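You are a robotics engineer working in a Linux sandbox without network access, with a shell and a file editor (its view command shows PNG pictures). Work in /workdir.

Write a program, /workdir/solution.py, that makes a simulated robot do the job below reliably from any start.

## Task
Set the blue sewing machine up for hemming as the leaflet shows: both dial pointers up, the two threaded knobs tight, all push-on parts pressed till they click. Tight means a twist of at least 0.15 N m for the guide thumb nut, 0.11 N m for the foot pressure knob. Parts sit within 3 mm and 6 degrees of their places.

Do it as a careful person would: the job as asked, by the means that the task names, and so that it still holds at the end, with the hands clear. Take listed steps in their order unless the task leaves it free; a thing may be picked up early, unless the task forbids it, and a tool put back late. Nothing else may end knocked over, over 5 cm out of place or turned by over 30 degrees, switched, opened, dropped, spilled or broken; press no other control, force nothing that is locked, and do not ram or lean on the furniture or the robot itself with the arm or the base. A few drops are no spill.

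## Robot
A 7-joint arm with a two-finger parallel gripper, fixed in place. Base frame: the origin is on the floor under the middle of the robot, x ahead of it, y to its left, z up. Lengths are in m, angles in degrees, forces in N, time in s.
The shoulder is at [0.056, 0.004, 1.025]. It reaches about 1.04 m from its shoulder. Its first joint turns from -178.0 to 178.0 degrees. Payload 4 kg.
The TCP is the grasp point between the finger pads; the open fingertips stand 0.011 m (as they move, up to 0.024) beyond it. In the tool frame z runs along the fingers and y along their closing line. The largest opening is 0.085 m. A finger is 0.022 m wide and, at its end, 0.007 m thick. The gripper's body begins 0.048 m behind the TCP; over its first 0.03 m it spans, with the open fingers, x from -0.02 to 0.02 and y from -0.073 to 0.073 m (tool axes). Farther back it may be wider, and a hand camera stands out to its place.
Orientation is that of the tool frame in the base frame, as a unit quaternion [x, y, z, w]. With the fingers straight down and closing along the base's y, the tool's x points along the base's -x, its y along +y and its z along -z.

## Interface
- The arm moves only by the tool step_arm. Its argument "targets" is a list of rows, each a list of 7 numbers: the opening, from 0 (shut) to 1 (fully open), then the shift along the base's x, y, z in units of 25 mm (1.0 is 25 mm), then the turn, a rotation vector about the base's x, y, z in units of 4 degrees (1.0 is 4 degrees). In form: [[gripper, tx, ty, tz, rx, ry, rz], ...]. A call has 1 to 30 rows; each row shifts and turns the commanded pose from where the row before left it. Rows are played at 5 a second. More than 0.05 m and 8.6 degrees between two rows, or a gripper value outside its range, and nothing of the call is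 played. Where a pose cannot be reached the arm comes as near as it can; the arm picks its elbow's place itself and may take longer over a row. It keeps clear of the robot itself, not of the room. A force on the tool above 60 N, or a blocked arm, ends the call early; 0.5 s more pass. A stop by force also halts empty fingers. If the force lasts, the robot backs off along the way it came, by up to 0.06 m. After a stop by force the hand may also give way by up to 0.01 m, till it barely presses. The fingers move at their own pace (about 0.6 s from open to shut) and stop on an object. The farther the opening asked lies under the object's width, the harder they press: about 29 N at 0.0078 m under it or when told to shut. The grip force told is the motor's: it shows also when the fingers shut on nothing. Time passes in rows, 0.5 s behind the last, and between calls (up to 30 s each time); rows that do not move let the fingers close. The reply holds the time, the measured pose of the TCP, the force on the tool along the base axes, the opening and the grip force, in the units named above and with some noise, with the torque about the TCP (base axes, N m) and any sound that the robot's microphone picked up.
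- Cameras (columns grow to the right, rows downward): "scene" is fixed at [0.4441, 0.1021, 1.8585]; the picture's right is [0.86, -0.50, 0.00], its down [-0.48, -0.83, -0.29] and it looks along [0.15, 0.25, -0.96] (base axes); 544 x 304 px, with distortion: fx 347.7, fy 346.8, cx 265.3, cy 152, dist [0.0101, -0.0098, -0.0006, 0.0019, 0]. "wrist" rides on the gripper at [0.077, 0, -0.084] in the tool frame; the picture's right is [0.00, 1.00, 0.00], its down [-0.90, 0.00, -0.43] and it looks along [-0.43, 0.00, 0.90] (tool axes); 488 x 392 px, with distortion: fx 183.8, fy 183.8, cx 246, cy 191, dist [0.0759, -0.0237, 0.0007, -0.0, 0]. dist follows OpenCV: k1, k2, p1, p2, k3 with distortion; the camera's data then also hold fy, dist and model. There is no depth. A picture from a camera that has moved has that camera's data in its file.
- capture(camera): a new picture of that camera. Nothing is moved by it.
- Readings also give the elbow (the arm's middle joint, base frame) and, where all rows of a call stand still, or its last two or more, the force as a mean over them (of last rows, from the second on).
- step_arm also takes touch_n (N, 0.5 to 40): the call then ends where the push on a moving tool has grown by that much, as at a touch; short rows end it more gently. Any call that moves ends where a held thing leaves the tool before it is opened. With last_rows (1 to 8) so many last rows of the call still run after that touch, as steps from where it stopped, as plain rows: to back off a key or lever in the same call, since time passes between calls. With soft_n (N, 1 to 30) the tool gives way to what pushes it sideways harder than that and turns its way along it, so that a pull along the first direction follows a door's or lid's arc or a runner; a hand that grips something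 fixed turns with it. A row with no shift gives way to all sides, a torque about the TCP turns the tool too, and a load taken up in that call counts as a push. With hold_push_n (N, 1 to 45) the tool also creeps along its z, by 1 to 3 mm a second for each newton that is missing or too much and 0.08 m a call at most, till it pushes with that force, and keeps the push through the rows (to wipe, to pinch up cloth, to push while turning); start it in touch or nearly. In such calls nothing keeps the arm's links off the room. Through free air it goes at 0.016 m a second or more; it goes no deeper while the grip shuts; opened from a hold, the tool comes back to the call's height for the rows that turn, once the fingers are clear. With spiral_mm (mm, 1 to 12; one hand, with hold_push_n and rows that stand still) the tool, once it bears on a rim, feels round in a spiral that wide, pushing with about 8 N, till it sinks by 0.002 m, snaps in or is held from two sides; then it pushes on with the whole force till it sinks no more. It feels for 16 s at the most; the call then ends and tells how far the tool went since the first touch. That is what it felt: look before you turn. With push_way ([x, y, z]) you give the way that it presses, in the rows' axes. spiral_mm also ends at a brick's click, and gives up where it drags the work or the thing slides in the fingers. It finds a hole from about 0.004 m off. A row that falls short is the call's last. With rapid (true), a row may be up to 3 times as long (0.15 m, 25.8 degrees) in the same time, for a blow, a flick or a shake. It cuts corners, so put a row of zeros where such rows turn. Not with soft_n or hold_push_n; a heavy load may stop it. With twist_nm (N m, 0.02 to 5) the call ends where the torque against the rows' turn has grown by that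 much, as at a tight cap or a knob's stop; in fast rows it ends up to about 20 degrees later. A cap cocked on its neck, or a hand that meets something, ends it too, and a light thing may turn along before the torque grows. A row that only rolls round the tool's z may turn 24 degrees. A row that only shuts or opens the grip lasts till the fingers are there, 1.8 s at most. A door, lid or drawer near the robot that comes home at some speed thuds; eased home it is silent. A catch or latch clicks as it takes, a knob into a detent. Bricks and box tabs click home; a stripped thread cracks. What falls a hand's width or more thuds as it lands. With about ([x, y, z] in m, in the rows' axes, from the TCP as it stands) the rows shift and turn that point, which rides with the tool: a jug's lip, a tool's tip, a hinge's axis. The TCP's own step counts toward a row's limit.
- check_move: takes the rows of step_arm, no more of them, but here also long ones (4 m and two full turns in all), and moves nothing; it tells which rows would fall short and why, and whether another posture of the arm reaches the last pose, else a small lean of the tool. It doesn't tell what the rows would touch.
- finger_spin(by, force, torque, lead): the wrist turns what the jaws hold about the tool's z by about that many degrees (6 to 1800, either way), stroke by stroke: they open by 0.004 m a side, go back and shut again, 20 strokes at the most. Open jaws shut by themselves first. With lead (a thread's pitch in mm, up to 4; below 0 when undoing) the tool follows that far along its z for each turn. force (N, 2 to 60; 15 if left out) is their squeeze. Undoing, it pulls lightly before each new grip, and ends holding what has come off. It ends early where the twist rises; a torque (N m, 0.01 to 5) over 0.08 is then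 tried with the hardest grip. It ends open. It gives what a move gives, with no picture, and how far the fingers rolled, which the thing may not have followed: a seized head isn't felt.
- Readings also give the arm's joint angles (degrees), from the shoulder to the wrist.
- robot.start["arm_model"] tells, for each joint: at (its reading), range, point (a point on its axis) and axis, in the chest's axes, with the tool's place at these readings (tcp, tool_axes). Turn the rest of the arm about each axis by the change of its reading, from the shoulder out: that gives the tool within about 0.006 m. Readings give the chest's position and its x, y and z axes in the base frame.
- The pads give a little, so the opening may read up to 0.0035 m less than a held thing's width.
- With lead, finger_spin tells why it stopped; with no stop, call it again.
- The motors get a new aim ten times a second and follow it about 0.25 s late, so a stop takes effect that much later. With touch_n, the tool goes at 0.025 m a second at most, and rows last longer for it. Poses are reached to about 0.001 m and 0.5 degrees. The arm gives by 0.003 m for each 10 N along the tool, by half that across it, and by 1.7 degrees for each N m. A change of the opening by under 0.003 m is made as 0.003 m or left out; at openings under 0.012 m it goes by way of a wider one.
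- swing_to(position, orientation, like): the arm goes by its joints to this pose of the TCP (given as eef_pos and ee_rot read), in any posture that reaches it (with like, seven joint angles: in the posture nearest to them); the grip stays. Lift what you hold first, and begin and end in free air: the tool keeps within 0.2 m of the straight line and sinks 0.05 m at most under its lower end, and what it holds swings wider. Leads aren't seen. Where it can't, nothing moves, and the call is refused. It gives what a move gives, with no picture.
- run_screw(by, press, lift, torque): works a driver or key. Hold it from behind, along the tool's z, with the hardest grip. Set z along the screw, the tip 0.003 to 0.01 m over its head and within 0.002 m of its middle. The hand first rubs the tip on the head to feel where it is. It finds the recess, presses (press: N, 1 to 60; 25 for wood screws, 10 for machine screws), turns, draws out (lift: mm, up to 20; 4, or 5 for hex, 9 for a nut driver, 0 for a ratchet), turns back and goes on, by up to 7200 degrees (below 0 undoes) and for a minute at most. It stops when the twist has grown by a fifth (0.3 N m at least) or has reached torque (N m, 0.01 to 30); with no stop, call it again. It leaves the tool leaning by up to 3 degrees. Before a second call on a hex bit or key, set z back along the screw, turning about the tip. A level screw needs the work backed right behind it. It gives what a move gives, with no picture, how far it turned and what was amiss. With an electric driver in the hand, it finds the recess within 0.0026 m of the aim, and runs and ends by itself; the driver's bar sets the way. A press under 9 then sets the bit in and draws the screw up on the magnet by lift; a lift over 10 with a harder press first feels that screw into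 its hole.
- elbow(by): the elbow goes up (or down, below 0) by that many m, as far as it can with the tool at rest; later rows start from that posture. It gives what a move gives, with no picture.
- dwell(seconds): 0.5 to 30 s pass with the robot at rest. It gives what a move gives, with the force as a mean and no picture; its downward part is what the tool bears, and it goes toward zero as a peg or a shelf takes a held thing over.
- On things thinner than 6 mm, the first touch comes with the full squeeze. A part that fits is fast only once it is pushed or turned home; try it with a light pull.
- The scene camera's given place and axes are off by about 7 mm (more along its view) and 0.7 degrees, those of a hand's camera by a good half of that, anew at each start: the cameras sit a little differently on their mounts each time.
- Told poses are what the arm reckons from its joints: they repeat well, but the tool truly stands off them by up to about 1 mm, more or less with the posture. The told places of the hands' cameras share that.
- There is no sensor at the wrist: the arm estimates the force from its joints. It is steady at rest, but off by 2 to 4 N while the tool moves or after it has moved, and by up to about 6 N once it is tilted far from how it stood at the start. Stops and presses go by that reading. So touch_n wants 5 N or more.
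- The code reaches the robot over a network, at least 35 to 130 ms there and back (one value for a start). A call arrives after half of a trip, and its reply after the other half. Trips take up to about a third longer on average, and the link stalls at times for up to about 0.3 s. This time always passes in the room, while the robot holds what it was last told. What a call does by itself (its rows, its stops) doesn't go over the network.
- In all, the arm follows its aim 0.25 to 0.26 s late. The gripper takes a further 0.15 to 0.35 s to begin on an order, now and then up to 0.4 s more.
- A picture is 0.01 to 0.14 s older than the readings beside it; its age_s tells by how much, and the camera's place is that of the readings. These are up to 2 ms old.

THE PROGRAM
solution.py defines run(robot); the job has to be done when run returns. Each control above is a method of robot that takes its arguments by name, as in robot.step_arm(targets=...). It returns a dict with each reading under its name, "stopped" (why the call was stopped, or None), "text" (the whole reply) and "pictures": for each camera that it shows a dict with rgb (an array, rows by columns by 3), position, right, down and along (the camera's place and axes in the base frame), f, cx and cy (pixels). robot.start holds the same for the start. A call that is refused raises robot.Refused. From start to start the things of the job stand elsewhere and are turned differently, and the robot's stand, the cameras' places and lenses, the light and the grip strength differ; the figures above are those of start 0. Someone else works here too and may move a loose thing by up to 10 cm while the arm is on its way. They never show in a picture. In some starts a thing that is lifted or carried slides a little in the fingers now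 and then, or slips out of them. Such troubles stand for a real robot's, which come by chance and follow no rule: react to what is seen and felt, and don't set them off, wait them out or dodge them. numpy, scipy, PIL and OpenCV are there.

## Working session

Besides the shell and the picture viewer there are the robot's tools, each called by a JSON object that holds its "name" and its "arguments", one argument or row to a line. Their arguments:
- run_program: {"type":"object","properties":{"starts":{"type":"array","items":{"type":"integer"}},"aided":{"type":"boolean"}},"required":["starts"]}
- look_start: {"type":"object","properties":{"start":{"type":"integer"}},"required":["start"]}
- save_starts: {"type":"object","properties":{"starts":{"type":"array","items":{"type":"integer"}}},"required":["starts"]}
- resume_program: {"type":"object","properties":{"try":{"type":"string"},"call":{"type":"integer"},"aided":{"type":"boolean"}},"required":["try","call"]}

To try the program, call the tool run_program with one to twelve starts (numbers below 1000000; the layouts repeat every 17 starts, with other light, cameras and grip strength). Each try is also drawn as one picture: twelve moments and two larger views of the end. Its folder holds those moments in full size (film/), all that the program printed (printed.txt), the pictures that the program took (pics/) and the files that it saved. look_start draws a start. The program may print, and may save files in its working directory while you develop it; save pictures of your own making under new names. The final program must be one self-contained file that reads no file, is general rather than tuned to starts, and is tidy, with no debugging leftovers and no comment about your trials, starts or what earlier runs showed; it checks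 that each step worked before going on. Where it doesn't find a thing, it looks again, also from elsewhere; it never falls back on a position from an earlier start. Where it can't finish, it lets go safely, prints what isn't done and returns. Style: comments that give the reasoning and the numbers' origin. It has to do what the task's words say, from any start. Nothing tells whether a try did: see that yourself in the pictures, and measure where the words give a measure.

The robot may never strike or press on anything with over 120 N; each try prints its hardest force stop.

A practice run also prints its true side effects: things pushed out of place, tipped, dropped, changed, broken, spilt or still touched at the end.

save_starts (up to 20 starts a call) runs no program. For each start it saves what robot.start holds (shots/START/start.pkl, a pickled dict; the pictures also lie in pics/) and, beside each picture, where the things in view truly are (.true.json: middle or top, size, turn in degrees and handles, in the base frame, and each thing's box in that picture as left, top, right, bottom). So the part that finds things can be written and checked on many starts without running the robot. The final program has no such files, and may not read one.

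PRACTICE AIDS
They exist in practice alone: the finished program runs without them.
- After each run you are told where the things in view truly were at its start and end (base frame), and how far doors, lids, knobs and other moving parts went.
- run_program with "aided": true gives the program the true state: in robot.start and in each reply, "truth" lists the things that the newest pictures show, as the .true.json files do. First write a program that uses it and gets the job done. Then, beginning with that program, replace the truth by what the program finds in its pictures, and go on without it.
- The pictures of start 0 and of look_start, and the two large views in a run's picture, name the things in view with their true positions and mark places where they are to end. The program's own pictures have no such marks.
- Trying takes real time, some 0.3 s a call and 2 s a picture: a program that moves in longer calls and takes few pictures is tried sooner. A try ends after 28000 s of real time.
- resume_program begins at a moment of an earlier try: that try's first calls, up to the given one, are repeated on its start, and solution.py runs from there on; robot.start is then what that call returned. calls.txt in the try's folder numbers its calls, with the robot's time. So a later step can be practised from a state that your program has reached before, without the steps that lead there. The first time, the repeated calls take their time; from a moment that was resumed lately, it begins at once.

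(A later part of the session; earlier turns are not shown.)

```bash
cd /workdir && cat src/d_vision.py src/e_parts.py
```

```text
# ------------------------------------------------------------------- vision
# An outline is an n x 4 x 3 array. For each of its points it holds the place, the
# direction of the edge, the outward direction, and the weights of red, green and
# blue by which the inside exceeds the outside (all zero where that is not known).

ANY, DARKER, LESS_BLUE, LESS_YELLOW = (0, 0, 0), (-0.6, -0.6, -0.6), (1, 0, -1), (-0.5, 0, 1)


def outline(points, along, out, contrast):
    return np.stack(np.broadcast_arrays(points, unit(along), unit(out), np.array(contrast, float)), 1)


def ring(radius, z, x=0.0, y=0.0, contrast=ANY):
    count = int(np.clip(radius / 0.0004, 10, 48))
    out = turn(Z, np.arange(count) * 360 / count)[:, :3, 0]
    return outline([x, y, z] + radius * out, np.cross(Z, out), out, contrast)


def line(a, b, out, contrast=ANY, step=0.004):
    a, b = np.array(a, float), np.array(b, float)
    count = max(3, int(np.linalg.norm(b - a) / step))
    return outline(a + (np.arange(count)[:, None] + 1) / (count + 1) * (b - a), b - a, out, contrast)


def polygon(corners, z, contrast=ANY, step=0.004):
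    """A level outline through corners that run anticlockwise."""
    corners = np.c_[corners, np.full(len(corners), z)]
    return np.vstack([line(a, b, np.cross(b - a, Z), contrast, step)
                      for a, b in zip(corners, np.roll(corners, -1, 0))])


def rectangle(x, y, z, contrast=ANY, step=0.004):
    return polygon([(x[0], y[0]), (x[1], y[0]), (x[1], y[1]), (x[0], y[1])], z, contrast, step)


def moved(pose, edges):
    edges = edges.copy()
    edges[:, :3] = edges[:, :3] @ pose[:3, :3].T
    edges[:, 0] += pose[:3, 3]
    return edges


class View:
    """A picture with its camera. A wrist picture also knows the hand that is in it."""

    def __init__(self, picture, tcp=None, hand=(), mount=np.eye(4)):
        self.rgb = picture["rgb"].astype(np.float32)
        self.focal = np.array([picture["f"], picture.get("fy", picture["f"])])
        self.centre = np.array([picture["cx"], picture["cy"]])
        self.dist = np.array(picture.get("dist", np.zeros(5)))
        self.told = shift(picture["position"])
        axes = np.array([picture["right"], picture["down"], picture["along"]]).T
        self.told[:3, :3] = Rotation.from_matrix(axes).as_matrix()
        if tcp is not None:
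            # Counting from the TCP's reading keeps seeing and moving in one frame.
            self.tool = self.told @ inverse(CAMERA)
            self.tool[:3, 3] = tcp
            self.told = self.tool @ CAMERA
        self.hand = [solid.placed(self.tool) for solid in hand]
        self.seat(mount)
        self.mask_hand()

    def seat(self, mount):
        """Correct the camera's told pose by how it truly sits on its mount."""
        self.pose = self.told @ mount
        self.eye = self.pose[:3, 3]

    def mask_hand(self):
        self.free = self.uncovered(self.hand, 4)

    def uncovered(self, solids, margin):
        """A mask of the pixels on which none of the solids shows."""
        covered = np.zeros(self.rgb.shape[:2], np.uint8)
        for solid in solids:
            points = solid.points(max(0.008, solid.half.max() / 6))
            points = points[(points - self.eye) @ self.pose[:3, 2] > 0.02]
            if len(points):
                cv2.fillConvexPoly(covered, cv2.convexHull(self.project(points).astype(np.int32)), 1)
        free = 1 - cv2.dilate(covered, np.ones((2 * margin + 1,) * 2)).astype(np.float32)
        free[:3] = free[-3:] = free[:, :3] = free[:, -3:] = 0
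        return free

    def project(self, points):
        """Pixels of base-frame points; those behind or far beside land outside."""
        local = (points - self.eye) @ self.pose[:3, :3]
        flat = local[..., :2] / np.maximum(local[..., 2:], 1e-3)
        r2 = np.minimum((flat ** 2).sum(-1, keepdims=True), 3.0)
        k1, k2, p1, p2, k3 = self.dist
        cross = 2 * flat[..., :1] * flat[..., 1:]
        bent = (flat * (1 + r2 * (k1 + r2 * (k2 + r2 * k3)))
                + cross * [p1, p2] + (r2 + 2 * np.minimum(flat ** 2, 3.0)) * [p2, p1])
        return bent * self.focal + self.centre

    def sample(self, pixels, image=None, method=cv2.INTER_LINEAR):
        grid = np.clip(pixels, -99, 9999).reshape(len(pixels), -1, 2).astype(np.float32)
        values = cv2.remap(self.rgb if image is None else image, grid, None, method)
        return values.reshape(pixels.shape[:-1] + values.shape[2:])

    def sees(self, points, solids=()):
        """Which points are in the picture, and hidden neither by the hand nor by a solid."""
        seen = self.sample(self.project(points), self.free) > 0.99
        if seen.any() and len(solids):
            away = np.r_[0.002:0.02:0.003, 0.02:0.3:0.012][:, None, None]
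            towards = self.eye - points[seen]
            rays = points[seen] + away * unit(towards)
            before = away[..., 0] < np.linalg.norm(towards, axis=-1)
            seen[seen] = ~((distance_to(solids, rays) < -0.0006) & before).any(0)
        return seen

    def trace(self, edges, reach):
        """Look across each outline point for the strongest edge within `reach` pixels.
        Gives its pixel, the normal there, and how clearly (0 to 1) it runs as it should."""
        at = self.project(edges[:, 0])
        along = unit(self.project(edges[:, 0] + 1e-4 * edges[:, 1]) - at)
        normal = along[:, ::-1] * [1, -1]
        outward = self.project(edges[:, 0] + 1e-4 * edges[:, 2]) - at
        normal *= np.where((normal * outward).sum(1, keepdims=True) < 0, -1, 1)
        steps = np.arange(-reach - 1, reach + 1.01, 0.25)
        grid = (at[:, None, None] + steps[:, None, None] * normal[:, None, None]
                + np.array([[-0.8], [0], [0.8]]) * along[:, None, None])
        profile = self.sample(grid, method=cv2.INTER_CUBIC).mean(2)
        drop = (profile[:, :-6] - profile[:, 6:]) / (profile.mean(1, keepdims=True) + 12)
        strength = np.where(edges[:, 3].any(1)[:, None], np.einsum("nsc,nc->ns", drop, edges[:, 3]),
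                            np.linalg.norm(drop, axis=2))
        peak = strength[:, 1:-1].argmax(1) + 1
        low, top, high = (strength[np.arange(len(at)), peak + k] for k in (-1, 0, 1))
        between = np.clip(0.5 * (low - high) / np.minimum(low - 2 * top + high, -1e-9), -1, 1)
        found = at + (steps[peak + 3] + 0.25 * between)[:, None] * normal
        ends = self.sample(found[:, None] + np.array([[-0.75], [0.75]]) * along[:, None])
        lengthwise = np.linalg.norm((ends[:, 0] - ends[:, 1]) / (ends.mean(1) + 12), axis=1)
        clear = np.clip(1 - (2 * lengthwise ** 2 + 0.05 ** 2) / np.maximum(top, 0.01) ** 2, 0, 1)
        return found, normal, clear * (top >= np.maximum(low, high))


def fit_edges(scene, spread, reaches):
    """Find the unknowns for which the outlines of `scene(unknowns)`, pairs of view and
    outline, lie on the pictures' edges. `spread` is how far each may be from zero.
    Gives the unknowns and, for each pair, the share of points that lie on an edge."""
    values, probes = np.zeros(len(spread)), np.diag(spread) / 100
    for reach in reaches:
        traced = [view.trace(edges, reach) for view, edges in scene(values)]

        def gaps(values):
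            return [((view.project(edges[:, 0]) - at) * normal).sum(1)
                    for (view, edges), (at, normal, _) in zip(scene(values), traced)]

        gap, clear = np.concatenate(gaps(values)), np.concatenate([trace[2] for trace in traced])
        slopes = np.array([np.concatenate(gaps(values + probe)) - gap for probe in probes]).T * 100
        change = np.zeros(len(spread))
        for _ in range(8):
            # Points that caught a wrong edge lose their weight; a pixel is good to about 0.5.
            weight = 4 * clear / (1 + ((gap + slopes @ change) / max(0.4, reach / 4)) ** 2)
            change = -np.linalg.solve(slopes.T * weight @ slopes + np.eye(len(spread)),
                                      slopes.T * weight @ gap + values / spread)
        values = values + change * spread
    return values, np.array([np.mean(np.sqrt(trace[2]) * np.exp(-gap ** 4))
                             for gap, trace in zip(gaps(values), traced)])


def align(views, edges, pose, spread, solids=(), reaches=(2.5, 1.5)):
    """Lay a thing's outline on the pictures. `spread` bounds the shifts along and the turns
    (radians) about its own axes. Gives its pose and the share of the outline that fits."""
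    free = np.flatnonzero(spread)
    shown = [(view, edges[view.sees(moved(pose, edges)[:, 0], solids)]) for view in views]
    shown = [(view, seen) for view, seen in shown if len(seen) >= 6]
    if not shown:
        return pose, 0.0

    def pose_for(values):
        return pose @ nudge(values @ np.eye(6)[free])

    values, shares = fit_edges(lambda v: [(view, moved(pose_for(v), seen)) for view, seen in shown],
                               np.array(spread)[free], reaches)
    return pose_for(values), np.average(shares, weights=[len(seen) for _, seen in shown])


# ---------------------------------------------------------------- the parts
# A part's frame stands under its middle as it lies there, z up.

@dataclass
class Look:
    """What a part looks like."""
    edges: np.ndarray  # its outline
    top: float  # height of the face by which it is sought
    face: np.ndarray  # points of that face
    colour: tuple  # usual value and spread of each of the `shades` there
    hole: float = 0.0  # log of the brightness in its middle against that of the face
    turns: int = 0  # after how many degrees its outline repeats; 0 if it is round


# Redness, yellowness and lightness against the table, as medians over many pictures.
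BLACK = ((-0.05, -0.05, -0.8), (0.12, 0.08, 0.55))
CREAM = ((-0.03, 0.02, 0.4), (0.08, 0.05, 0.45))
IVORY = ((-0.03, 0.12, 0.4), (0.08, 0.04, 0.45))
STEEL = ((-0.08, -0.04, 0.3), (0.08, 0.035, 0.55))
BRASS = ((0.15, 0.58, 0.1), (0.1, 0.17, 0.6))
AMBER = ((0.2, 0.9, 0.0), (0.12, 0.35, 0.5))
RED = ((0.9, -0.62, -0.4), (0.22, 0.2, 0.4))
BLUE = ((-0.29, -0.32, -0.75), (0.12, 0.12, 0.45))
WOOD = ((0.12, 0.22, 0.25), (0.1, 0.1, 0.4))


def round_look(radius, top, colour, bore=0.0, hole=0.0, more=(), contrast=ANY, foot=False):
    """A round part with a flat top, perhaps with a bore. Where top and side are of one
    shade, the edge of its `foot` shows better than the near edge of its top."""
    rings = ([ring(radius, z, contrast=contrast) for z in (top, 0)[:1 + foot]]
             + [ring(bore, top)] * bool(bore) + list(more))
    return Look(np.vstack(rings), top, ring((radius + bore) / 2, top)[:, 0], colour, hole)


def dial_look(colour):
    pointer = polygon([(0.0035, -0.005), (0.02, 0), (0.0035, 0.005)], 0.018, DARKER, 0.0015)
    return replace(round_look(0.021, 0.018, colour, more=[pointer]), turns=360)


def flat_look(x, y, top, colour, more, turns, step=0.004):
    """A part with a rectangular top."""
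    face = rectangle(np.add(x, (0.004, -0.004)), np.add(y, (0.004, -0.004)), top)[:, 0]
    return Look(np.vstack([rectangle(x, y, top, step=step), *more]), top, face, colour, np.nan, turns)


ALL_ROUND = tuple(range(-180, 180, 15))
LEANS = (0, -12, 12, -24, 24, -36, 36, -48)


@dataclass(frozen=True)
class Hold:
    """Where the fingers take a part."""
    width: float  # between the pads
    low: float  # height of the lowest fingertip
    sides: tuple = ALL_ROUND  # azimuths from which the hand may come
    x: float = 0.0
    play: float = 0.006  # how far the pads may be set off along their width
    on_corner: bool = False  # a leaning hand has its lowest corner right on the axis

    def grasps(self, lean, aside):
        """The tool pose for each side. The more the hand leans, the nearer the pads'
        lowest corner comes to the part's axis, so that they keep a long contact."""
        pose, side = pointing_down(0.0, lean), np.sign(lean)
        offset = FINGER_HALF * np.cos(np.radians(lean)) * max(0, 1 - abs(lean) / 50) * (not self.on_corner)
        corner = apply(pose, [side * FINGER_HALF, 0, fingertip(self.width)])
        pose = shift([side * offset + aside, 0, self.low] - corner) @ pose
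        return shift(self.x * X) @ turn(Z, np.array(self.sides, float)) @ pose


@dataclass(eq=False)
class Part:
    name: str
    shape: list  # solids
    look: Look
    seat: np.ndarray = None  # where it belongs, in the machine's frame
    entry: float = 0.0  # how far before its seat it meets its pin or socket
    holds: tuple = ()  # the first serves to fit it, the others only to move it
    leans: tuple = LEANS  # of the hand, for fitting it
    rests: float = 0.0  # height of its foot over the table, where it lies
    drop: float = 0.0  # it is let go this much early: over a narrow well, or on top of its thread
    clicks: bool = False
    twist: float = 0.0  # N m, if it is screwed on

    @property
    def keyed(self):
        return self.look.turns > 0

    @property
    def height(self):
        return cloud(self.shape)[:, 2].max()

    @property
    def radius(self):
        return np.linalg.norm(cloud(self.shape)[:, :2], axis=1).max()


def disc(name, radius, height, look, seat, entry, low, **more):
    return Part(name, [cylinder(radius, (0, height))], look, seat, entry, (Hold(2 * radius, low),), **more)


def on_top(hole, height):
    return shift([COVER_HOLES[hole], 0.0003, TOP + height])


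def on_front(height):
    """A dial's seat: its face to the front and its pointer, the part's x, up."""
    return shift([DIAL_X, FRONT - 0.002, height]) @ turn(X, 90.0) @ turn(Z, 90.0)


CASE = disc("bobbin case", 0.016, 0.0145, round_look(0.016, 0.0145, BLACK, 0.0113, np.nan, foot=True),
            shift([*WELL, 0.036]), 0.015, 0.008, drop=0.0115)
BOBBIN = disc("wound bobbin", 0.0102, 0.012, round_look(0.0102, 0.012, IVORY, 0.0029, -0.6),
              shift([*WELL, 0.038]), 0.013, 0.005, drop=0.009)
LID = Part("bobbin cover",
           [box((-0.023, 0.023), (-0.027, 0.027), (0, 0.004)),
            box((-0.002, 0.002), (-0.012, 0.012), (0.004, 0.012))],
           flat_look((-0.023, 0.023), (-0.027, 0.027), 0.004, STEEL, [], 180, 0.003),
           shift([*WELL, WELL_RIM]), 0.004, (Hold(0.004, 0.0055, (-90, 90), play=0),), rests=0.012, clicks=True)
GUIDE = Part("hem guide",
             [box((-0.036, 0.039), (-0.011, 0.011), (0, 0.003)),
              box((-0.039, -0.036), (-0.028, 0.028), (0, 0.016))],
             flat_look((-0.036, 0.039), (-0.011, 0.011), 0.003, STEEL,
                       [ring(0.0035, 0.003, 0.0023), ring(0.003, 0.003, 0.0293),
                        rectangle((-0.039, -0.036), (-0.028, 0.028), 0.016)], 360, 0.003),
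             shift([STUD[0] - 0.0023, STUD[1], BED]), 0.016,
             (Hold(0.003, 0.005, (-90, 90), -0.0375, 0.012), Hold(0.056, 0.002, (0, 180), -0.0375, 0)))
NUT = disc("guide thumb nut", 0.0115, 0.011, round_look(0.0113, 0.011, BRASS, 0.0033, -0.6, foot=True),
           shift([*STUD, BED + 0.003]), 0.013, 0.003, leans=(24, 30, -24, -36), drop=0.006, twist=0.15)
LENGTH_DIAL = disc("length dial", 0.0215, 0.018, dial_look(RED), on_front(LOWER_SHAFT), 0.011, 0.004,
                   leans=(-24, -36, -48, -60), clicks=True)
STITCH_DIAL = replace(LENGTH_DIAL, name="stitch dial", look=dial_look(CREAM), seat=on_front(UPPER_SHAFT))
HANDWHEEL = disc("small handwheel", 0.0275, 0.022, round_look(0.027, 0.022, CREAM, 0.0115, -0.1),
                 shift([RIGHT + 0.0068, KNOB_STUD[1], UPPER_SHAFT]) @ turn(Y, 90.0), 0.0155, 0.004,
                 leans=(-36, -48, -56, -64), clicks=True)
COVER = Part("top cover", [box((-0.109, 0.109), (-0.028, 0.028), (0, 0.012))],
             flat_look((-0.109, 0.109), (-0.028, 0.028), 0.012, CREAM,
                       [ring(r, 0.012, x + 0.001, contrast=DARKER)
                        for x, r in zip(COVER_HOLES, (0.0065, 0.0055) * 2)], 360, 0.006),
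             shift([-0.001, 0, TOP]), 0.026,
             tuple(Hold(0.056, 0.003, (0, 180), x, 0) for x in (0.028, 0, -0.028)))
KNOB = disc("foot pressure knob", 0.0125, 0.018,
            round_look(0.012, 0.018, BLACK, contrast=DARKER, foot=True),
            shift([*KNOB_STUD, TOP]), 0.011, 0.006, drop=0.006, twist=0.11)
POST = Part("thread guide post", [cylinder(0.003, (0, 0.012)), cylinder(0.008, (0.012, 0.037))],
            round_look(0.0075, 0.037, STEEL, more=[ring(0.008, 0.014)]),
            on_top(0, 0.002), 0.01, (Hold(0.015, 0.022),), rests=0.008, clicks=True)
TENSION = disc("tension wheel", 0.0115, 0.014, round_look(0.0113, 0.014, AMBER, foot=True),
               on_top(1, 0.013), 0.007, 0.004, clicks=True)
BARE_BOBBIN = disc("bare steel bobbin", 0.01, 0.012, round_look(0.0101, 0.012, STEEL, 0.0029, -0.6),
                   on_top(3, 0.013), 0.013, 0.002)
SPOOL_PIN = Part("spool pin", [cylinder(0.0033, (0, 0.087)), cylinder(0.009, (0.012, 0.014))],
                 replace(round_look(0.009, 0.014, CREAM, contrast=LESS_YELLOW), hole=np.nan),
                 on_top(2, 0.002), 0.01, (Hold(0.0065, 0.016, play=0),), rests=0.008, clicks=True)
FELT = disc("spool felt", 0.016, 0.005, round_look(0.016, 0.005, RED, 0.0038, np.nan, foot=True),
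            on_top(2, 0.015), 0.074, 0.0005, rests=0.012)
SPOOL = Part("hemming thread spool", [cylinder(0.016, (0, 0.056))],
             round_look(0.016, 0.056, IVORY, 0.0036, -0.6),
             on_top(2, 0.02), 0.069, (Hold(0.032, 0.03), Hold(0.032, 0.042)))
CAP = Part("spool cap", [cylinder(0.0167, (0, 0.004)), cylinder(0.0075, (0.004, 0.014))],
           replace(round_look(0.0165, 0.004, BLUE, more=[ring(0.0023, 0.014, contrast=DARKER)]), hole=np.nan),
           on_top(2, 0.076), 0.011, (Hold(0.015, 0.005),), clicks=True)

# In the order of the leaflet.
PARTS = (CASE, BOBBIN, LID, GUIDE, NUT, LENGTH_DIAL, STITCH_DIAL, HANDWHEEL, COVER, KNOB,
         POST, TENSION, BARE_BOBBIN, SPOOL_PIN, FELT, SPOOL, CAP)
# The parts that lie raised are on a wooden rack with two decks.
RACK = Part("rack", [box((-0.06, 0.06), (-0.06, 0.06), (0, 0.012)), box((-0.06, 0.06), (0.02, 0.06), (0, 0.019))],
            flat_look((-0.0585, 0.0585), (0.0205, 0.0595), 0.018, WOOD,
                      [rectangle((-0.0585, 0.052), (-0.056, 0.0205), 0.012, step=0.006)], 360, 0.006))
```

```bash
cd /workdir && cat src/f_sight.py src/f_tfinder.py src/g_plan.py
```

```text
# ------------------------------------------------------- finding the machine

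MACHINE_EDGES = np.vstack([
    rectangle((-0.103, 0.103), (-0.022, 0.022), TOP, DARKER, 0.007),  # the black patch
    ring(0.0167, WELL_RIM, *WELL, LESS_BLUE),
    rectangle((-0.1725, -0.0973), (-0.0489, 0.0011), BED + 0.0006, LESS_BLUE),  # needle plate
])
# The far edge and the tip of each open finger's pad, in the tool frame.
FINGER_EDGES = np.vstack([
    edge for y, tip in ((-OPEN / 2, fingertip(OPEN)), (OPEN / 2, fingertip(OPEN)))
    for edge in (line((-FINGER_HALF, y, -0.022), (-FINGER_HALF, y, tip), -X, DARKER),
                 line((-FINGER_HALF, y, tip), (0.008, y, tip), Z, DARKER, 0.003))])


def level_grid(frame, x, y, step):
    """Points of a level rectangle in a frame, row by row along y."""
    grid = np.meshgrid(np.arange(*x, step), np.arange(*y, step), [0.0])
    return apply(frame, np.stack(grid, -1)[:, :, 0])


def spot_machine(view, centre, half, yaws):
    """Seek the machine's top, a black patch in a blue frame, within `half` of `centre`.
    Gives a score (0.6 to 1 for the machine, under 0.3 for anything else) and its pose."""
    step = 0.004
    grid = level_grid(flat_pose(*centre, TABLE + TOP), *[(-half - 0.17, half + 0.17)] * 2, step)
    pixels = view.project(grid)
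    rgb, free = view.sample(pixels), view.sample(pixels, view.free)
    log = np.log(rgb + 10)
    light = np.where(free > 0.5, log.mean(2), np.log(100)).astype(np.float32)
    # Blue paint has about as much blue as red and green; the warm room has far less.
    blue = (np.clip((log[..., 2] - log[..., 0] + 0.17) / 0.12, 0, 1) * (rgb.sum(2) > 120)
            * np.clip((log[..., 2] - log[..., 1] + 0.22) / 0.08, 0, 1) * free)
    best = (0.0, None)
    for yaw in yaws:
        x, y, _ = np.moveaxis(apply(turn(Z, -yaw), level_grid(np.eye(4), *[(-0.172, 0.174)] * 2, step)), 2, 0)
        patch = (abs(x) < 0.1) & (abs(y) < 0.019)
        frame = (x > -0.165) & (x < 0.11) & (abs(y) < 0.032) & ((abs(x) > 0.105) | (abs(y) > 0.024))
        patch, frame = (np.float32(mask / mask.sum()) for mask in (patch, frame))
        score = (np.clip(cv2.filter2D(light, -1, frame - patch), 0, 1.2)
                 * np.clip(cv2.filter2D(blue, -1, frame - patch / 2), 0, 1)
                 * (grid @ turn(Z, yaw)[:3, 1] > 0))  # it faces its user
        at = np.unravel_index(score.argmax(), score.shape)
        if score[at] > best[0]:
            best = (score[at], flat_pose(*grid[at][:2], TABLE, yaw))
    return best


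def calibrate(views, machine, mount, reaches):
    """Fit the machine's pose and the camera's seat to all views at once. The machine's
    edges fix the camera's turn; the open fingers fix its place against the hand.
    Gives both, and the share of the machine's outline that fits."""
    solids = [solid.placed(machine) for solid in MACHINE + FITTINGS]
    shown = [(view, MACHINE_EDGES[view.sees(moved(machine, MACHINE_EDGES)[:, 0], solids)]) for view in views]
    shown = [(view, edges) for view, edges in shown if len(edges) > 25]

    def poses(values):
        return machine @ nudge(np.r_[values[:2], 0, 0, 0, values[2]]), mount @ nudge(values[3:])

    def scene(values):
        pose, seat = poses(values)
        for view in views:
            view.seat(seat)
        return ([(view, moved(pose, edges)) for view, edges in shown]
                + [(view, moved(view.tool, FINGER_EDGES)) for view in views])

    values, shares = fit_edges(scene, np.array([0.01, 0.01, 0.03] + [0.004] * 3 + [0.006] * 3), reaches)
    scene(values)
    return *poses(values), shares[:len(shown)].mean() if shown else 0.0


# --------------------------------------------------------- finding the parts

CONVINCING = 0.3
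SHADES = np.array([[1, -1, 0], [-0.75, 1.75, -1], [1 / 3, 1 / 3, 1 / 3]])


def shades(rgb):
    """Redness, yellowness and lightness, which a change of light only shifts."""
    return np.log(rgb + 6) @ SHADES.T


def table_shades(views, machine):
    """The bare table round the machine is what the parts' colours are measured against."""
    spots = level_grid(machine, (-0.2, 0.25), (-0.27, 0.15), 0.02).reshape(-1, 3)
    solids = [solid.placed(machine) for solid in MACHINE]
    return np.median(np.vstack([shades(view.sample(view.project(spots)))[view.sees(spots, solids)]
                                for view in views]), 0)


@dataclass
class Sighting:
    part: Part
    pose: np.ndarray
    score: float  # up to 1; see CONVINCING


class Finder:
    """Seeks upright parts in a rectangle of the table, in one view or in many at once."""

    STEP = 0.0015

    def __init__(self, views, frame, x, y, solids, table):
        self.views, self.frame, self.solids, self.table = views, frame, solids, table
        self.corner = np.array([x[0], y[0]])
        # Projecting every fourth point is enough; the others are interpolated.
        self.grid = level_grid(frame @ shift([1.5 * self.STEP, 1.5 * self.STEP, 0]), x, y, 4 * self.STEP)
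        self.masks = [view.free * view.uncovered(solids, 1) for view in views]
        self.fields = {}

    def field(self, height):
        """The edges of all views, laid over each other on a level at this height. Only what
        truly is at that height adds up. Angles are doubled, so light and dark count alike."""
        if height not in self.fields:
            total, weights = 0, 0
            grid = self.grid + height * Z
            for view, mask in zip(self.views, self.masks):
                away = np.linalg.norm(view.eye - grid, axis=2)
                steep = np.clip(((view.eye[2] - grid[..., 2]) / away - 0.5) / 0.4, 0, 1)
                layers = np.dstack([view.project(grid), steep / away ** 2, away / view.focal[0] / self.STEP])
                layers = cv2.resize(layers.astype(np.float32), None, fx=4, fy=4)
                pixels, weight, coarseness = layers[..., :2], layers[..., 2], layers[..., 3]
                level = np.log(view.sample(pixels, cv2.GaussianBlur(view.rgb, (0, 0), 0.6)) + 12)
                dx, dy = (cv2.Sobel(level, -1, *order, scale=1 / 8) for order in ((1, 0), (0, 1)))
                doubled = np.dstack([(dx * dx - dy * dy).sum(2), 2 * (dx * dy).sum(2)])
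                faint = (0.05 / np.maximum(coarseness, 1)) ** 2
                weight = weight * (view.sample(pixels, mask) > 0.99)
                total += doubled * (weight / (np.linalg.norm(doubled, axis=2) + faint))[..., None]
                weights += weight
            self.fields[height] = total / np.maximum(weights, 0.5)[..., None]
        return self.fields[height]

    def candidates(self, part, foot, count):
        """The poses at which the edges best follow the outline of the part's top."""
        look = part.look
        field = self.field(round((foot + look.top) / 0.003) * 0.003)
        edges = look.edges[np.abs(look.edges[:, 0, 2] - look.top) < 0.007]
        half = int(part.radius / self.STEP) + 2
        best, best_yaw = np.full(field.shape[:2], -1.0), np.zeros(field.shape[:2])
        for yaw in np.arange(0, look.turns or 1, np.degrees(0.003 / part.radius)):
            turned = moved(turn(Z, yaw), edges)
            columns, rows = (np.round(turned[:, 0, :2] / self.STEP).astype(int) + half).T
            twice = 2 * np.radians(heading(turned[:, 2]))
            kernel = np.zeros((2 * half + 1, 2 * half + 1, 2), np.float32)
            np.add.at(kernel, (rows, columns), np.c_[np.cos(twice), np.sin(twice)] / len(edges))
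            fit = sum(cv2.filter2D(field[..., k], -1, kernel[..., k], borderType=cv2.BORDER_CONSTANT)
                      for k in (0, 1))
            best_yaw[fit > best], best = yaw, np.maximum(best, fit)
        rows, columns = np.nonzero((best == cv2.dilate(best, np.ones((9, 9)))) & (best > 0.15))
        return [self.frame @ flat_pose(*self.corner + self.STEP * np.array([columns[k], rows[k]]),
                                       foot, best_yaw[rows[k], columns[k]])
                for k in np.argsort(-best[rows, columns])[:count]]

    def search(self, part, foot, count=10):
        sightings = [judge(part, pose, self.views, self.solids, self.table)
                     for pose in self.candidates(part, foot, count)]
        return sorted(sightings, key=lambda sighting: -sighting.score)


def strangeness(part, pose, views, solids, table):
    """How unlike the part's colours those at this pose are, in squared spreads."""
    look, costs, holes = part.look, [], []
    points = apply(pose, np.vstack([look.top * Z, look.face]))
    # The face may be in shadow or in a glare, where the picture's channels run into their limit.
    usual, spread = np.array(look.colour)
    gains = np.arange(-1.5, 2.01, 0.1)
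    full = table + usual + gains[:, None] * Z
    expected = shades(np.clip(np.exp(full @ inverse(SHADES).T) - 6, 0, 253))
    left = np.linalg.norm(expected[:, :2], axis=1) / np.linalg.norm(full[:, :2], axis=1)
    tolerance = np.maximum(np.minimum(left, 1)[:, None] * spread * [1, 1, 0], [0.05, 0.03, 0.1])
    for view in views:
        seen, rgb = view.sees(points, solids), view.sample(view.project(points))
        if seen.mean() > 0.25:
            face = shades(np.median(rgb[1:][seen[1:]], 0))
            misses = (face - expected) / tolerance
            costs.append(min(30, ((misses ** 2).sum(1) + (gains / spread[2]) ** 2).min()))
            holes += [shades(rgb[0])[2] - face[2]] * int(seen[0])
    hole = np.nan_to_num(max(np.median(holes), -0.7) - look.hole) if holes else 0.0
    return np.mean(costs or 30) + (hole / 0.22) ** 2


def judge(part, pose, views, solids, table):
    """Lay an upright part's outline on the views, and score outline and colours together."""
    views = [view for view in views if angle_between(view.eye - pose[:3, 3], pose[:3, 2]) < 58]
    views = sorted(views, key=lambda view: np.linalg.norm(view.eye - pose[:3, 3]))
    solids = [solid for solid in solids if solid.distance(pose[:3, 3]) < 0.25]
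    views = [view for view in views if view.sees(apply(pose, part.look.face[::3]), solids).mean() > 0.25]
    if strangeness(part, pose, views, solids, table) > 25:
        return Sighting(part, pose, 0.0)
    own = [solid.placed(pose) for solid in part.shape]
    pose, share = align(views[:4], part.look.edges, pose, [0.004, 0.004, 0, 0, 0, 0.1 * part.keyed], solids + own)
    return Sighting(part, pose, share * np.exp(-strangeness(part, pose, views, solids, table) / 16))


def assign(sightings):
    """Give each part the sighting that suits all of them best: no two parts in one place."""
    parts = list(dict.fromkeys(sighting.part for sighting in sightings))
    spots, chosen = [], {}
    for sighting in sorted(sightings, key=lambda sighting: -sighting.score):
        near = [np.linalg.norm(sighting.pose[:2, 3] - spot) < 0.012 for spot in spots] + [True]
        if near.index(True) == len(spots):
            spots.append(sighting.pose[:2, 3])
        chosen.setdefault((parts.index(sighting.part), near.index(True)), sighting)
    worth = np.zeros((len(parts), len(spots)))
    for pair, sighting in chosen.items():
        worth[pair] = np.log(max(sighting.score / CONVINCING, 1))
    return {chosen[pair].part: chosen[pair].pose
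            for pair in zip(*linear_sum_assignment(worth, maximize=True)) if worth[pair] > 0}


# ------------------------------------------------------------ choosing grips

HOVER = 0.055  # from this far over a part the wrist camera sees it beyond the fingertips
STANDOFF = 0.025  # a held part waits this far before its pin or socket
PICK_PLAY, RELEASE_PLAY = 0.01, 0.005  # how much wider than the part the fingers open


@dataclass(frozen=True)
class Style:
    """How the hand stands on a part, from whichever side it comes."""
    hold: Hold
    lean: float
    aside: float = 0.0

    @property
    def grasps(self):
        return self.hold.grasps(self.lean, self.aside)


@dataclass
class Approach:
    """The hand coming in along a part's axis from `distance` away."""
    cost: float
    tool: np.ndarray  # its pose at the end, in the frame of the part
    distance: float
    gap: float  # between the fingers
    posture: np.ndarray  # the joints at the beginning


@dataclass
class Carry:
    """One way to take a part from where it is to where it goes."""
    hold: Hold
    pick: Approach
    place: Approach
    grasp: np.ndarray  # the tool in the frame of the part, once that is between the pads
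    target: np.ndarray  # the pose of the part at the end

    @property
    def cost(self):
        return self.pick.cost + self.place.cost


def styles(holds, leans):
    return [Style(hold, lean, aside) for hold in holds for lean in leans
            for aside in (0.0, hold.play, -hold.play)[:3 if hold.play and abs(lean) <= 30 else 1]]


def approaches(motion, solids, pose, distance, play, choice, roll=0.0):
    """For each style and each side of a part at this pose, the approach if there is one.
    Those that leave the hand little room cost more. With `roll`, one finger goes lower."""
    near = [solid for solid in solids[1:] if solid.distance(pose[:3, 3]) < 0.2 + distance]
    found = {}
    for style in choice:
        gap = style.hold.width + play
        tips, body = cloud(fingers(gap), 0.006), cloud(hand_body(gap))
        pads = shift((fingertip(gap) - 0.005) * Z)
        grasps = style.grasps @ pads @ turn(X, roll) @ inverse(pads)
        ways = np.stack([pose @ shift(share * distance * Z) @ grasps for share in (1, 0.5, 0)], 1)
        q, costs = motion.rate(solids, ways)
        for k in np.flatnonzero(np.isfinite(costs)):
            room = distance_to(near + solids[:1], apply(ways[k], body)).min() - 0.003
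            if room >= 0:
                room = min(room, distance_to(near + solids[:bool(roll)], apply(ways[k], tips)).min() + 0.0005)
            if room >= 0:
                cost = costs[k] + 3 * max(0, 1 - room / 0.012) ** 2 + (style.lean / 56) ** 2
                cost += 2 * bool(style.aside) + bool(roll)
                found.setdefault(style, {})[k] = Approach(cost, grasps[k], distance, gap, q[k])
    return found


def cheapest(options, count):
    """Keep only the styles with the cheapest approaches."""
    return dict(sorted(options.items(), key=lambda pair: min(a.cost for a in pair[1].values()))[:count])


def carries(picks, places, target, turns):
    """Join the approaches at both ends, the cheapest first. A part may be taken from one side
    and delivered from another if that turns it by a multiple of `turns`, or if `turns` is 0."""
    found = []
    for style in (style for style in picks if style in places):
        hold, grasps = style.hold, style.grasps
        pairs = [(a, b) for a in picks[style] for b in places[style]
                 if (hold.sides[b] - hold.sides[a]) % (turns or 1) == 0]
        for a, b in sorted(pairs, key=lambda p: picks[style][p[0]].cost + places[style][p[1]].cost)[:3]:
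            spun = target @ grasps[b] @ inverse(grasps[a])
            found.append(Carry(hold, picks[style][a], places[style][b], grasps[a], spun))
    return sorted(found, key=lambda carry: carry.cost)
```

```bash
cd /workdir && cat src/h_lookout.py src/i_handler.py
```

```text
# -------------------------------------------------------------- looking round

# Places of the camera, in the machine's frame, from which the table is seen twice over.
SURVEY = ((-0.16, -0.2), (-0.38, -0.2), (-0.4, 0.0), (-0.3, 0.13), (-0.1, 0.12),
          (0.08, 0.12), (0.27, 0.12), (0.24, -0.04), (0.26, -0.22), (0.05, -0.21))
REGION = (-0.54, 0.38), (-0.34, 0.27)  # where parts are sought, in the machine's frame
# Looks at the machine with the hand turned tell the camera's errors from the machine's pose.
CROSS_LOOKS = (((0.05, -0.1), 180), ((-0.12, -0.12), -60), ((-0.15, -0.06), 0))


def slab(height):
    """The table, and whatever may stand on it up to this height."""
    return box((-1.5, 1.5), (-1.5, 1.5), (0, TABLE + height))


class Lookout(Motion):
    """Knows where the machine and the parts are, and keeps that up to date."""

    def __init__(self, robot):
        super().__init__(robot)
        self.machine = None
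        self.mount = np.eye(4)  # how the wrist camera truly sits
        self.table = None  # the shades of the bare table
        self.places = {}  # the pose of each part that is neither lost nor in the hand
        self.fitted = []  # the parts that are on the machine

    def solids(self, but=None):
        """All that is in the way; the table comes first."""
        return ([slab(0.0)] + [solid.placed(self.machine) for solid in MACHINE + FITTINGS + FURNITURE]
                + [solid.placed(pose) for part, pose in self.places.items() if part is not but
                   for solid in part.shape])

    def snap(self):
        self.call("dwell", seconds=0.5)  # lets the arm settle and gives a fresh reading
        picture = self.robot.capture(camera="wrist")["pictures"]["wrist"]
        return View(picture, self.reading["eef_pos"], fingers(self.gap) + hand_body(self.gap), self.mount)

    def look_from(self, spot, lowest=0.27, azimuth=90):
        """Look down from over a spot in the machine's frame, as low and as steeply as the
        arm can. Gives a list with the view, or an empty one if there is no way."""
        solids = self.solids() + [slab(0.1)]  # no part is taller than that
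        choices = np.array([(height, azimuth + twist, lean) for height in lowest + 0.04 * np.arange(6)
                            for twist in range(-60, 61, 20) for lean in range(-45, 16, 10)])
        height, twist, lean = choices.T
        tools = self.machine @ pointing_down(twist, lean)
        eyes = apply(self.machine, np.c_[np.tile(spot, (len(tools), 1)), height])
        tools[:, :3, 3] = eyes - tools[:, :3, :3] @ CAMERA[:3, 3]
        q, cost = self.rate(solids, tools[:, None])
        cost += 15 * height + ((lean + 12) / 20) ** 2 + ((twist - azimuth) / 45) ** 2
        points = cloud(fingers(OPEN) + hand_body(OPEN), 0.016)
        cost[distance_to(solids, apply(tools, points)).min(1) < 0.03] = np.inf
        for best in np.argsort(cost)[:3]:
            if np.isfinite(cost[best]) and self.travel(solids, tools[best], q[best]):
                self.grip(OPEN)
                return [self.snap()]
        return []

    def sightings(self):
        """Rough poses of the machine from the scene camera, the arm stepping aside in turn."""
        bearing = heading(self.tool[:3, 3] - self.arm.shoulder)
        for aside in (None, -60, 60, 0):
            if aside is not None:
                posture = high_posture(np.clip(bearing + aside, -100, 100), self.joints[6])
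                self.travel([slab(0.28)], self.arm.forward(posture[None])[0][0], posture)
            view = View(self.robot.capture(camera="scene")["pictures"]["scene"])
            score, pose = spot_machine(view, (0.3, 0), 0.7, range(0, 360, 4))
            if score > (0.6 if aside is None else 0.4):
                yield pose

    def find_machine(self):
        """Find the machine and confirm it from close by. Gives that view."""
        self.grip(OPEN)
        for self.machine in self.sightings():
            for view in self.look_from((-0.03, -0.08), lowest=0.39):
                yaw = heading(self.machine[:3, 0])
                score, pose = spot_machine(view, self.machine[:2, 3], 0.06, yaw + np.arange(-9, 9.1, 1.5))
                if score > 0.35:
                    pose, mount, share = calibrate([view], pose, np.eye(4), (12, 8, 4, 2))
                    if share > 0.5:
                        self.machine, self.mount = pose, mount
                        return view
        raise Trouble("the sewing machine was not found")

    def survey(self):
        """Look the whole table over, and calibrate the camera with all these views."""
        views = [self.find_machine()]
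        for spot in SURVEY:
            views += self.look_from(spot)
        for spot, azimuth in CROSS_LOOKS:
            views += self.look_from(spot, azimuth=azimuth)
        self.machine, self.mount, _ = calibrate(views, self.machine, self.mount, (6, 3, 1.5, 1.5))
        for view in views:
            view.mask_hand()
        self.table = table_shades(views, self.machine)
        self.take_stock(views, self.machine, *REGION, PARTS + (RACK,))

    def screens(self):
        """What may hide a loose part from the camera."""
        return ([solid.placed(self.machine) for solid in MACHINE]
                + [solid.placed(self.places[part]) for part in self.fitted for solid in part.shape])

    def take_stock(self, views, frame, x, y, sought):
        """Seek these parts in a rectangle of the table, where no other part is known to lie."""
        finder = Finder(views, frame, x, y, self.screens(), self.table)
        taken = [pose[:2, 3] for part, pose in self.places.items() if part not in (*sought, RACK)]
        self.places.update(assign([
            sighting for part in sought for foot in {part.rests, 0.0} for sighting in finder.search(part, foot)
            if all(np.linalg.norm(sighting.pose[:2, 3] - spot) > 0.012 for spot in taken)]))

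    def search(self, part, near):
        """Seek a lost part from three sides round a place, and then all over the table."""
        spot = apply(inverse(self.machine), near)[:2]
        views = [view for offset in ((0, -0.06), (-0.07, 0.05), (0.07, 0.05))
                 for view in self.look_from(np.clip(spot + offset, (-0.42, -0.24), (0.28, 0.13)))]
        self.take_stock(views, self.machine @ flat_pose(*spot, 0), (-0.15, 0.15), (-0.15, 0.15), [part])
        if part not in self.places:
            views += [view for spot in SURVEY for view in self.look_from(spot)]
            self.take_stock(views, self.machine, *REGION, [part])
        if part not in self.places:
            raise Trouble("it was not found")

    def spot_again(self, part, view):
        """The pose of a loose part as this view shows it, or None if it is not where it was.
        Where the view cannot tell, the known pose stands."""
        pose, screens = self.places[part], self.screens()
        if (angle_between(view.eye - pose[:3, 3], Z) > 55
                or view.sees(apply(pose, part.look.face), screens).mean() < 0.4):
            return pose
        best = judge(part, pose, [view], screens, self.table)
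        if best.score < 2 * CONVINCING:
            span = (-part.radius - 0.02, part.radius + 0.02)
            finder = Finder([view], flat_pose(*pose[:2, 3], TABLE), span, span, screens, self.table)
            others = [sighting for sighting in finder.search(part, pose[2, 3] - TABLE)
                      if np.linalg.norm(sighting.pose[:3, 3] - pose[:3, 3]) < 0.012
                      and sighting.score > best.score + 0.1]
            best = others[0] if others else best
        return best.pose if best.score > 0.6 * CONVINCING else None


# ---------------------------------------------------------- handling the parts

# Fingertip corners in two of the top cover's holes can draw it over the table.
IN_HOLES = Hold(0.061, 0.009, (-90, 90), -0.01, 0, on_corner=True)


class Handler(Lookout):
    """Picks parts up, and moves them to where they can be gripped as their seats need it."""

    def __init__(self, robot):
        super().__init__(robot)
        self.held = None  # the part in the fingers
        self.carry = None  # how it is held, and where it is to go
        self.way_out = np.zeros(3)  # the shift that takes the hand out of a narrow place

    def go_before(self, pose, options):
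        """Travel to the beginning of an approach to a part at this pose: of the first of these
        that the arm can get to. Gives its number."""
        for number, approach in enumerate(options[:5]):
            self.grip(min(approach.gap, self.opening))
            if self.travel(self.solids(), pose @ shift(approach.distance * Z) @ approach.tool, approach.posture):
                self.grip(approach.gap)
                return number
        raise Trouble("there is no free way for the arm")

    def come_in(self, target, axis, distance, touch=8):
        """Go along an axis to a tool pose, the last of the way by touch. Gives what is left of it."""
        self.way_out = distance * axis
        self.reach(shift(0.012 * axis) @ target)
        self.straight(target, 0.004, touch_n=touch)
        return (self.tool[:3, 3] - target[:3, 3]) @ axis

    def back_out(self):
        way, self.way_out = self.way_out, np.zeros(3)
        if way.any():
            self.straight(shift(way) @ self.tool)

    def confirm(self, part):
        """Look at a part from over it. Gives its exact pose, if it still lies as planned."""
        planned, pose = self.places[part], self.spot_again(part, self.snap())
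        if pose is None:
            del self.places[part]
            self.search(part, planned[:3, 3])
            raise Trouble("it was not where it had been seen")
        if not part.keyed:
            pose = flat_pose(*pose[:3, 3], heading(planned[:3, 0]))
        self.places[part] = pose
        if np.abs(apply(pose, cloud(part.shape)) - apply(planned, cloud(part.shape))).max() > 0.005:
            raise Trouble("it has shifted")
        return pose

    def holding(self):
        width = self.carry.hold.width
        return self.held is not None and abs(self.gap - width) < min(0.004, 0.6 * width)

    def pick(self, part, options):
        """Take a part by the first of these carries that the arm can get to."""
        carry = options[self.go_before(self.places[part], [carry.pick for carry in options])]
        pose = self.confirm(part)
        if self.come_in(pose @ carry.pick.tool, Z, carry.pick.distance) > 0.002:
            raise Trouble("the fingers met something above the table")
        self.grip(0.0)
        self.held, self.carry = part, carry
        self.load = [solid.placed(inverse(carry.grasp)) for solid in part.shape]
        del self.places[part]
        if self.holding():
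            self.back_out()
        if not self.holding():
            raise Trouble("the fingers did not get hold of it")

    def bring(self):
        """Take the held part to where its approach begins, and measure how it sits in the fingers."""
        carry = self.carry
        before = carry.target @ shift(carry.place.distance * Z)
        if not self.travel(self.solids(), before @ carry.grasp, carry.place.posture):
            raise Trouble("there is no free way for the arm")
        if not self.holding():
            raise Trouble("it slipped out of the fingers")
        self.measure_held(self.snap())

    def measure_held(self, view):
        pass

    def let_go(self, pose):
        """Open the fingers on the held part, which stays at this pose, and draw back."""
        self.grip(self.carry.hold.width + RELEASE_PLAY)
        self.places[self.held] = pose
        self.held, self.load = None, []
        self.back_out()

    def put_down(self):
        self.bring()
        carry = self.carry
        if self.come_in(shift(-0.001 * Z) @ carry.target @ carry.grasp, Z, carry.place.distance, 6) > 0.005:
            raise Trouble("something lies where it was to be put down")
        self.let_go(carry.target)

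    def seatings(self, part):
        """The approaches by which a part can be brought to its seat."""
        end = self.machine @ part.seat @ shift(part.drop * Z)
        options = approaches(self, self.solids(but=part), end, part.entry + STANDOFF - part.drop,
                             RELEASE_PLAY, styles(part.holds[:1], part.leans))
        if not options:
            raise Trouble("the hand cannot get to its seat")
        return options

    def fittings(self, part, pose, seatings):
        """The carries that take a part from this pose straight to its seat."""
        picks = approaches(self, self.solids(but=part), pose, HOVER, PICK_PLAY, seatings)
        return carries(picks, seatings, self.machine @ part.seat @ shift(part.drop * Z), part.look.turns)

    def any_picks(self, part):
        """Ways to take a part just to move it: the usual ones first, then a much finer choice."""
        solids, pose = self.solids(but=part), self.places[part]
        picks = approaches(self, solids, pose, HOVER, PICK_PLAY, styles(part.holds, LEANS))
        fine = [replace(hold, sides=tuple(range(-180, 180, 6)), play=0.007)
                for hold in part.holds[-1:] if hold.sides == ALL_ROUND]
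        for roll in (0.0, 12.0, -12.0):
            if not picks:
                picks = approaches(self, solids, pose, 0.03, PICK_PLAY - 0.002,
                                   styles(fine, range(-66, 43, 6)), roll)
        return cheapest(picks, 6)

    def free_spots(self, part):
        """Places on the table for a part, the most open and the best within reach first."""
        spots = level_grid(self.machine, (-0.42, 0.27), (-0.235, 0.1), 0.025).reshape(-1, 3)
        room = distance_to(self.solids(but=part)[1:], spots + 0.005 * Z) - part.radius
        stretch = np.linalg.norm((spots - self.arm.shoulder)[:, :2], axis=1)
        order = np.argsort(((stretch - 0.52) / 0.15) ** 2 - np.minimum(room, 0.07) / 0.02)
        chosen = []
        for spot in spots[order][room[order] > 0.02]:
            if all(np.linalg.norm(spot - other) > 0.06 for other in chosen):
                chosen.append(spot)
        return chosen[:10]

    def moves_aside(self, part, picks, seatings=None):
        """The carries to a free spot; with `seatings`, to one from which the part can be fitted."""
        solids, best = self.solids(but=part), (np.inf, [])
        for spot in self.free_spots(part):
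            for yaw in range(0, part.look.turns or 1, 30):
                target = flat_pose(*spot, yaw)
                onward = [0.0] if seatings is None else [c.cost for c in self.fittings(part, target, seatings)]
                if onward:
                    places = approaches(self, solids, target, 0.04, RELEASE_PLAY, picks)
                    found = carries(picks, places, target, part.look.turns)
                    if found and found[0].place.cost + onward[0] < best[0]:
                        best = found[0].place.cost + onward[0], found
            if best[0] < 6:
                break
        return best[1]

    def drag_cover(self, seatings):
        """Draw the top cover away from what it lies against. False if there is no way."""
        solids, pose = self.solids(but=COVER), self.places[COVER]
        choice = [Style(IN_HOLES, lean, 0.002 * np.sign(lean)) for lean in (-35, -24, -18, 24, 35)]
        starts = approaches(self, solids, pose, 0.04, 0.0, choice)
        for length in (0.015, 0.025, 0.035, 0.05, 0.07):
            for angle in (90, -90, 60, -60, 120, -120):
                way = length * (pose @ turn(Z, float(angle)))[:3, 0]
                swept = np.array([apply(shift(share * way) @ pose, cloud(COVER.shape)) for share in (0.5, 1)])
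                if distance_to(solids[1:], swept).min() < 0.006:
                    continue
                target = shift(way) @ pose
                ends = approaches(self, solids, target, 0.04, 0.0, starts)
                # The fingers have to lean the way they pull, or they would ride up out of the holes.
                found = [carry for carry in carries(starts, ends, target, 360)
                         if (pose @ carry.grasp)[:3, 2] @ way < 0]
                if found and any(c.cost < 5 for c in self.fittings(COVER, shift(-0.003 * unit(way)) @ target, seatings)):
                    self.go_before(pose, [found[0].pick])
                    pose = self.confirm(COVER)
                    if self.come_in(pose @ found[0].grasp, Z, 0.04, 5) > 0.002:
                        raise Trouble("the fingers missed its holes")
                    self.straight(shift(way) @ self.tool, 0.005, touch_n=15)
                    self.places[COVER] = self.tool @ inverse(found[0].grasp)
                    self.places[COVER] = flat_pose(*self.places[COVER][:2, 3], TABLE, heading(pose[:3, 0]))
                    self.back_out()
                    return True
        return False

    def make_way(self, part, seatings):
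        """Get a part into a place where it can be taken for fitting: move it, or else its neighbour."""
        if part not in (POST, SPOOL_PIN):  # these two do not stand without their rack
            found = self.moves_aside(part, self.any_picks(part), cheapest(seatings, 4))
            if found:
                self.pick(part, found)
                return self.put_down()
        if part is COVER and self.drag_cover(seatings):
            return None
        points = apply(self.places[part], cloud(part.shape))
        gaps = {other: distance_to([solid.placed(self.places[other]) for solid in other.shape], points).min()
                for other in self.places if other not in (part, RACK, POST, SPOOL_PIN, *self.fitted)}
        for other in sorted((other for other in gaps if gaps[other] < 0.08), key=gaps.get):
            found = self.moves_aside(other, self.any_picks(other))
            if found:
                self.pick(other, found)
                return self.put_down()
        raise Trouble("the hand cannot get at it")

    def fetch(self, part):
        """Take a part so that it can be fitted, and bring it before its seat."""
        for _ in range(4):
            seatings = self.seatings(part)
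            found = self.fittings(part, self.places[part], seatings)
            if found:
                self.pick(part, found)
                return self.bring()
            self.make_way(part, seatings)
        raise Trouble("the hand cannot get at it")
```

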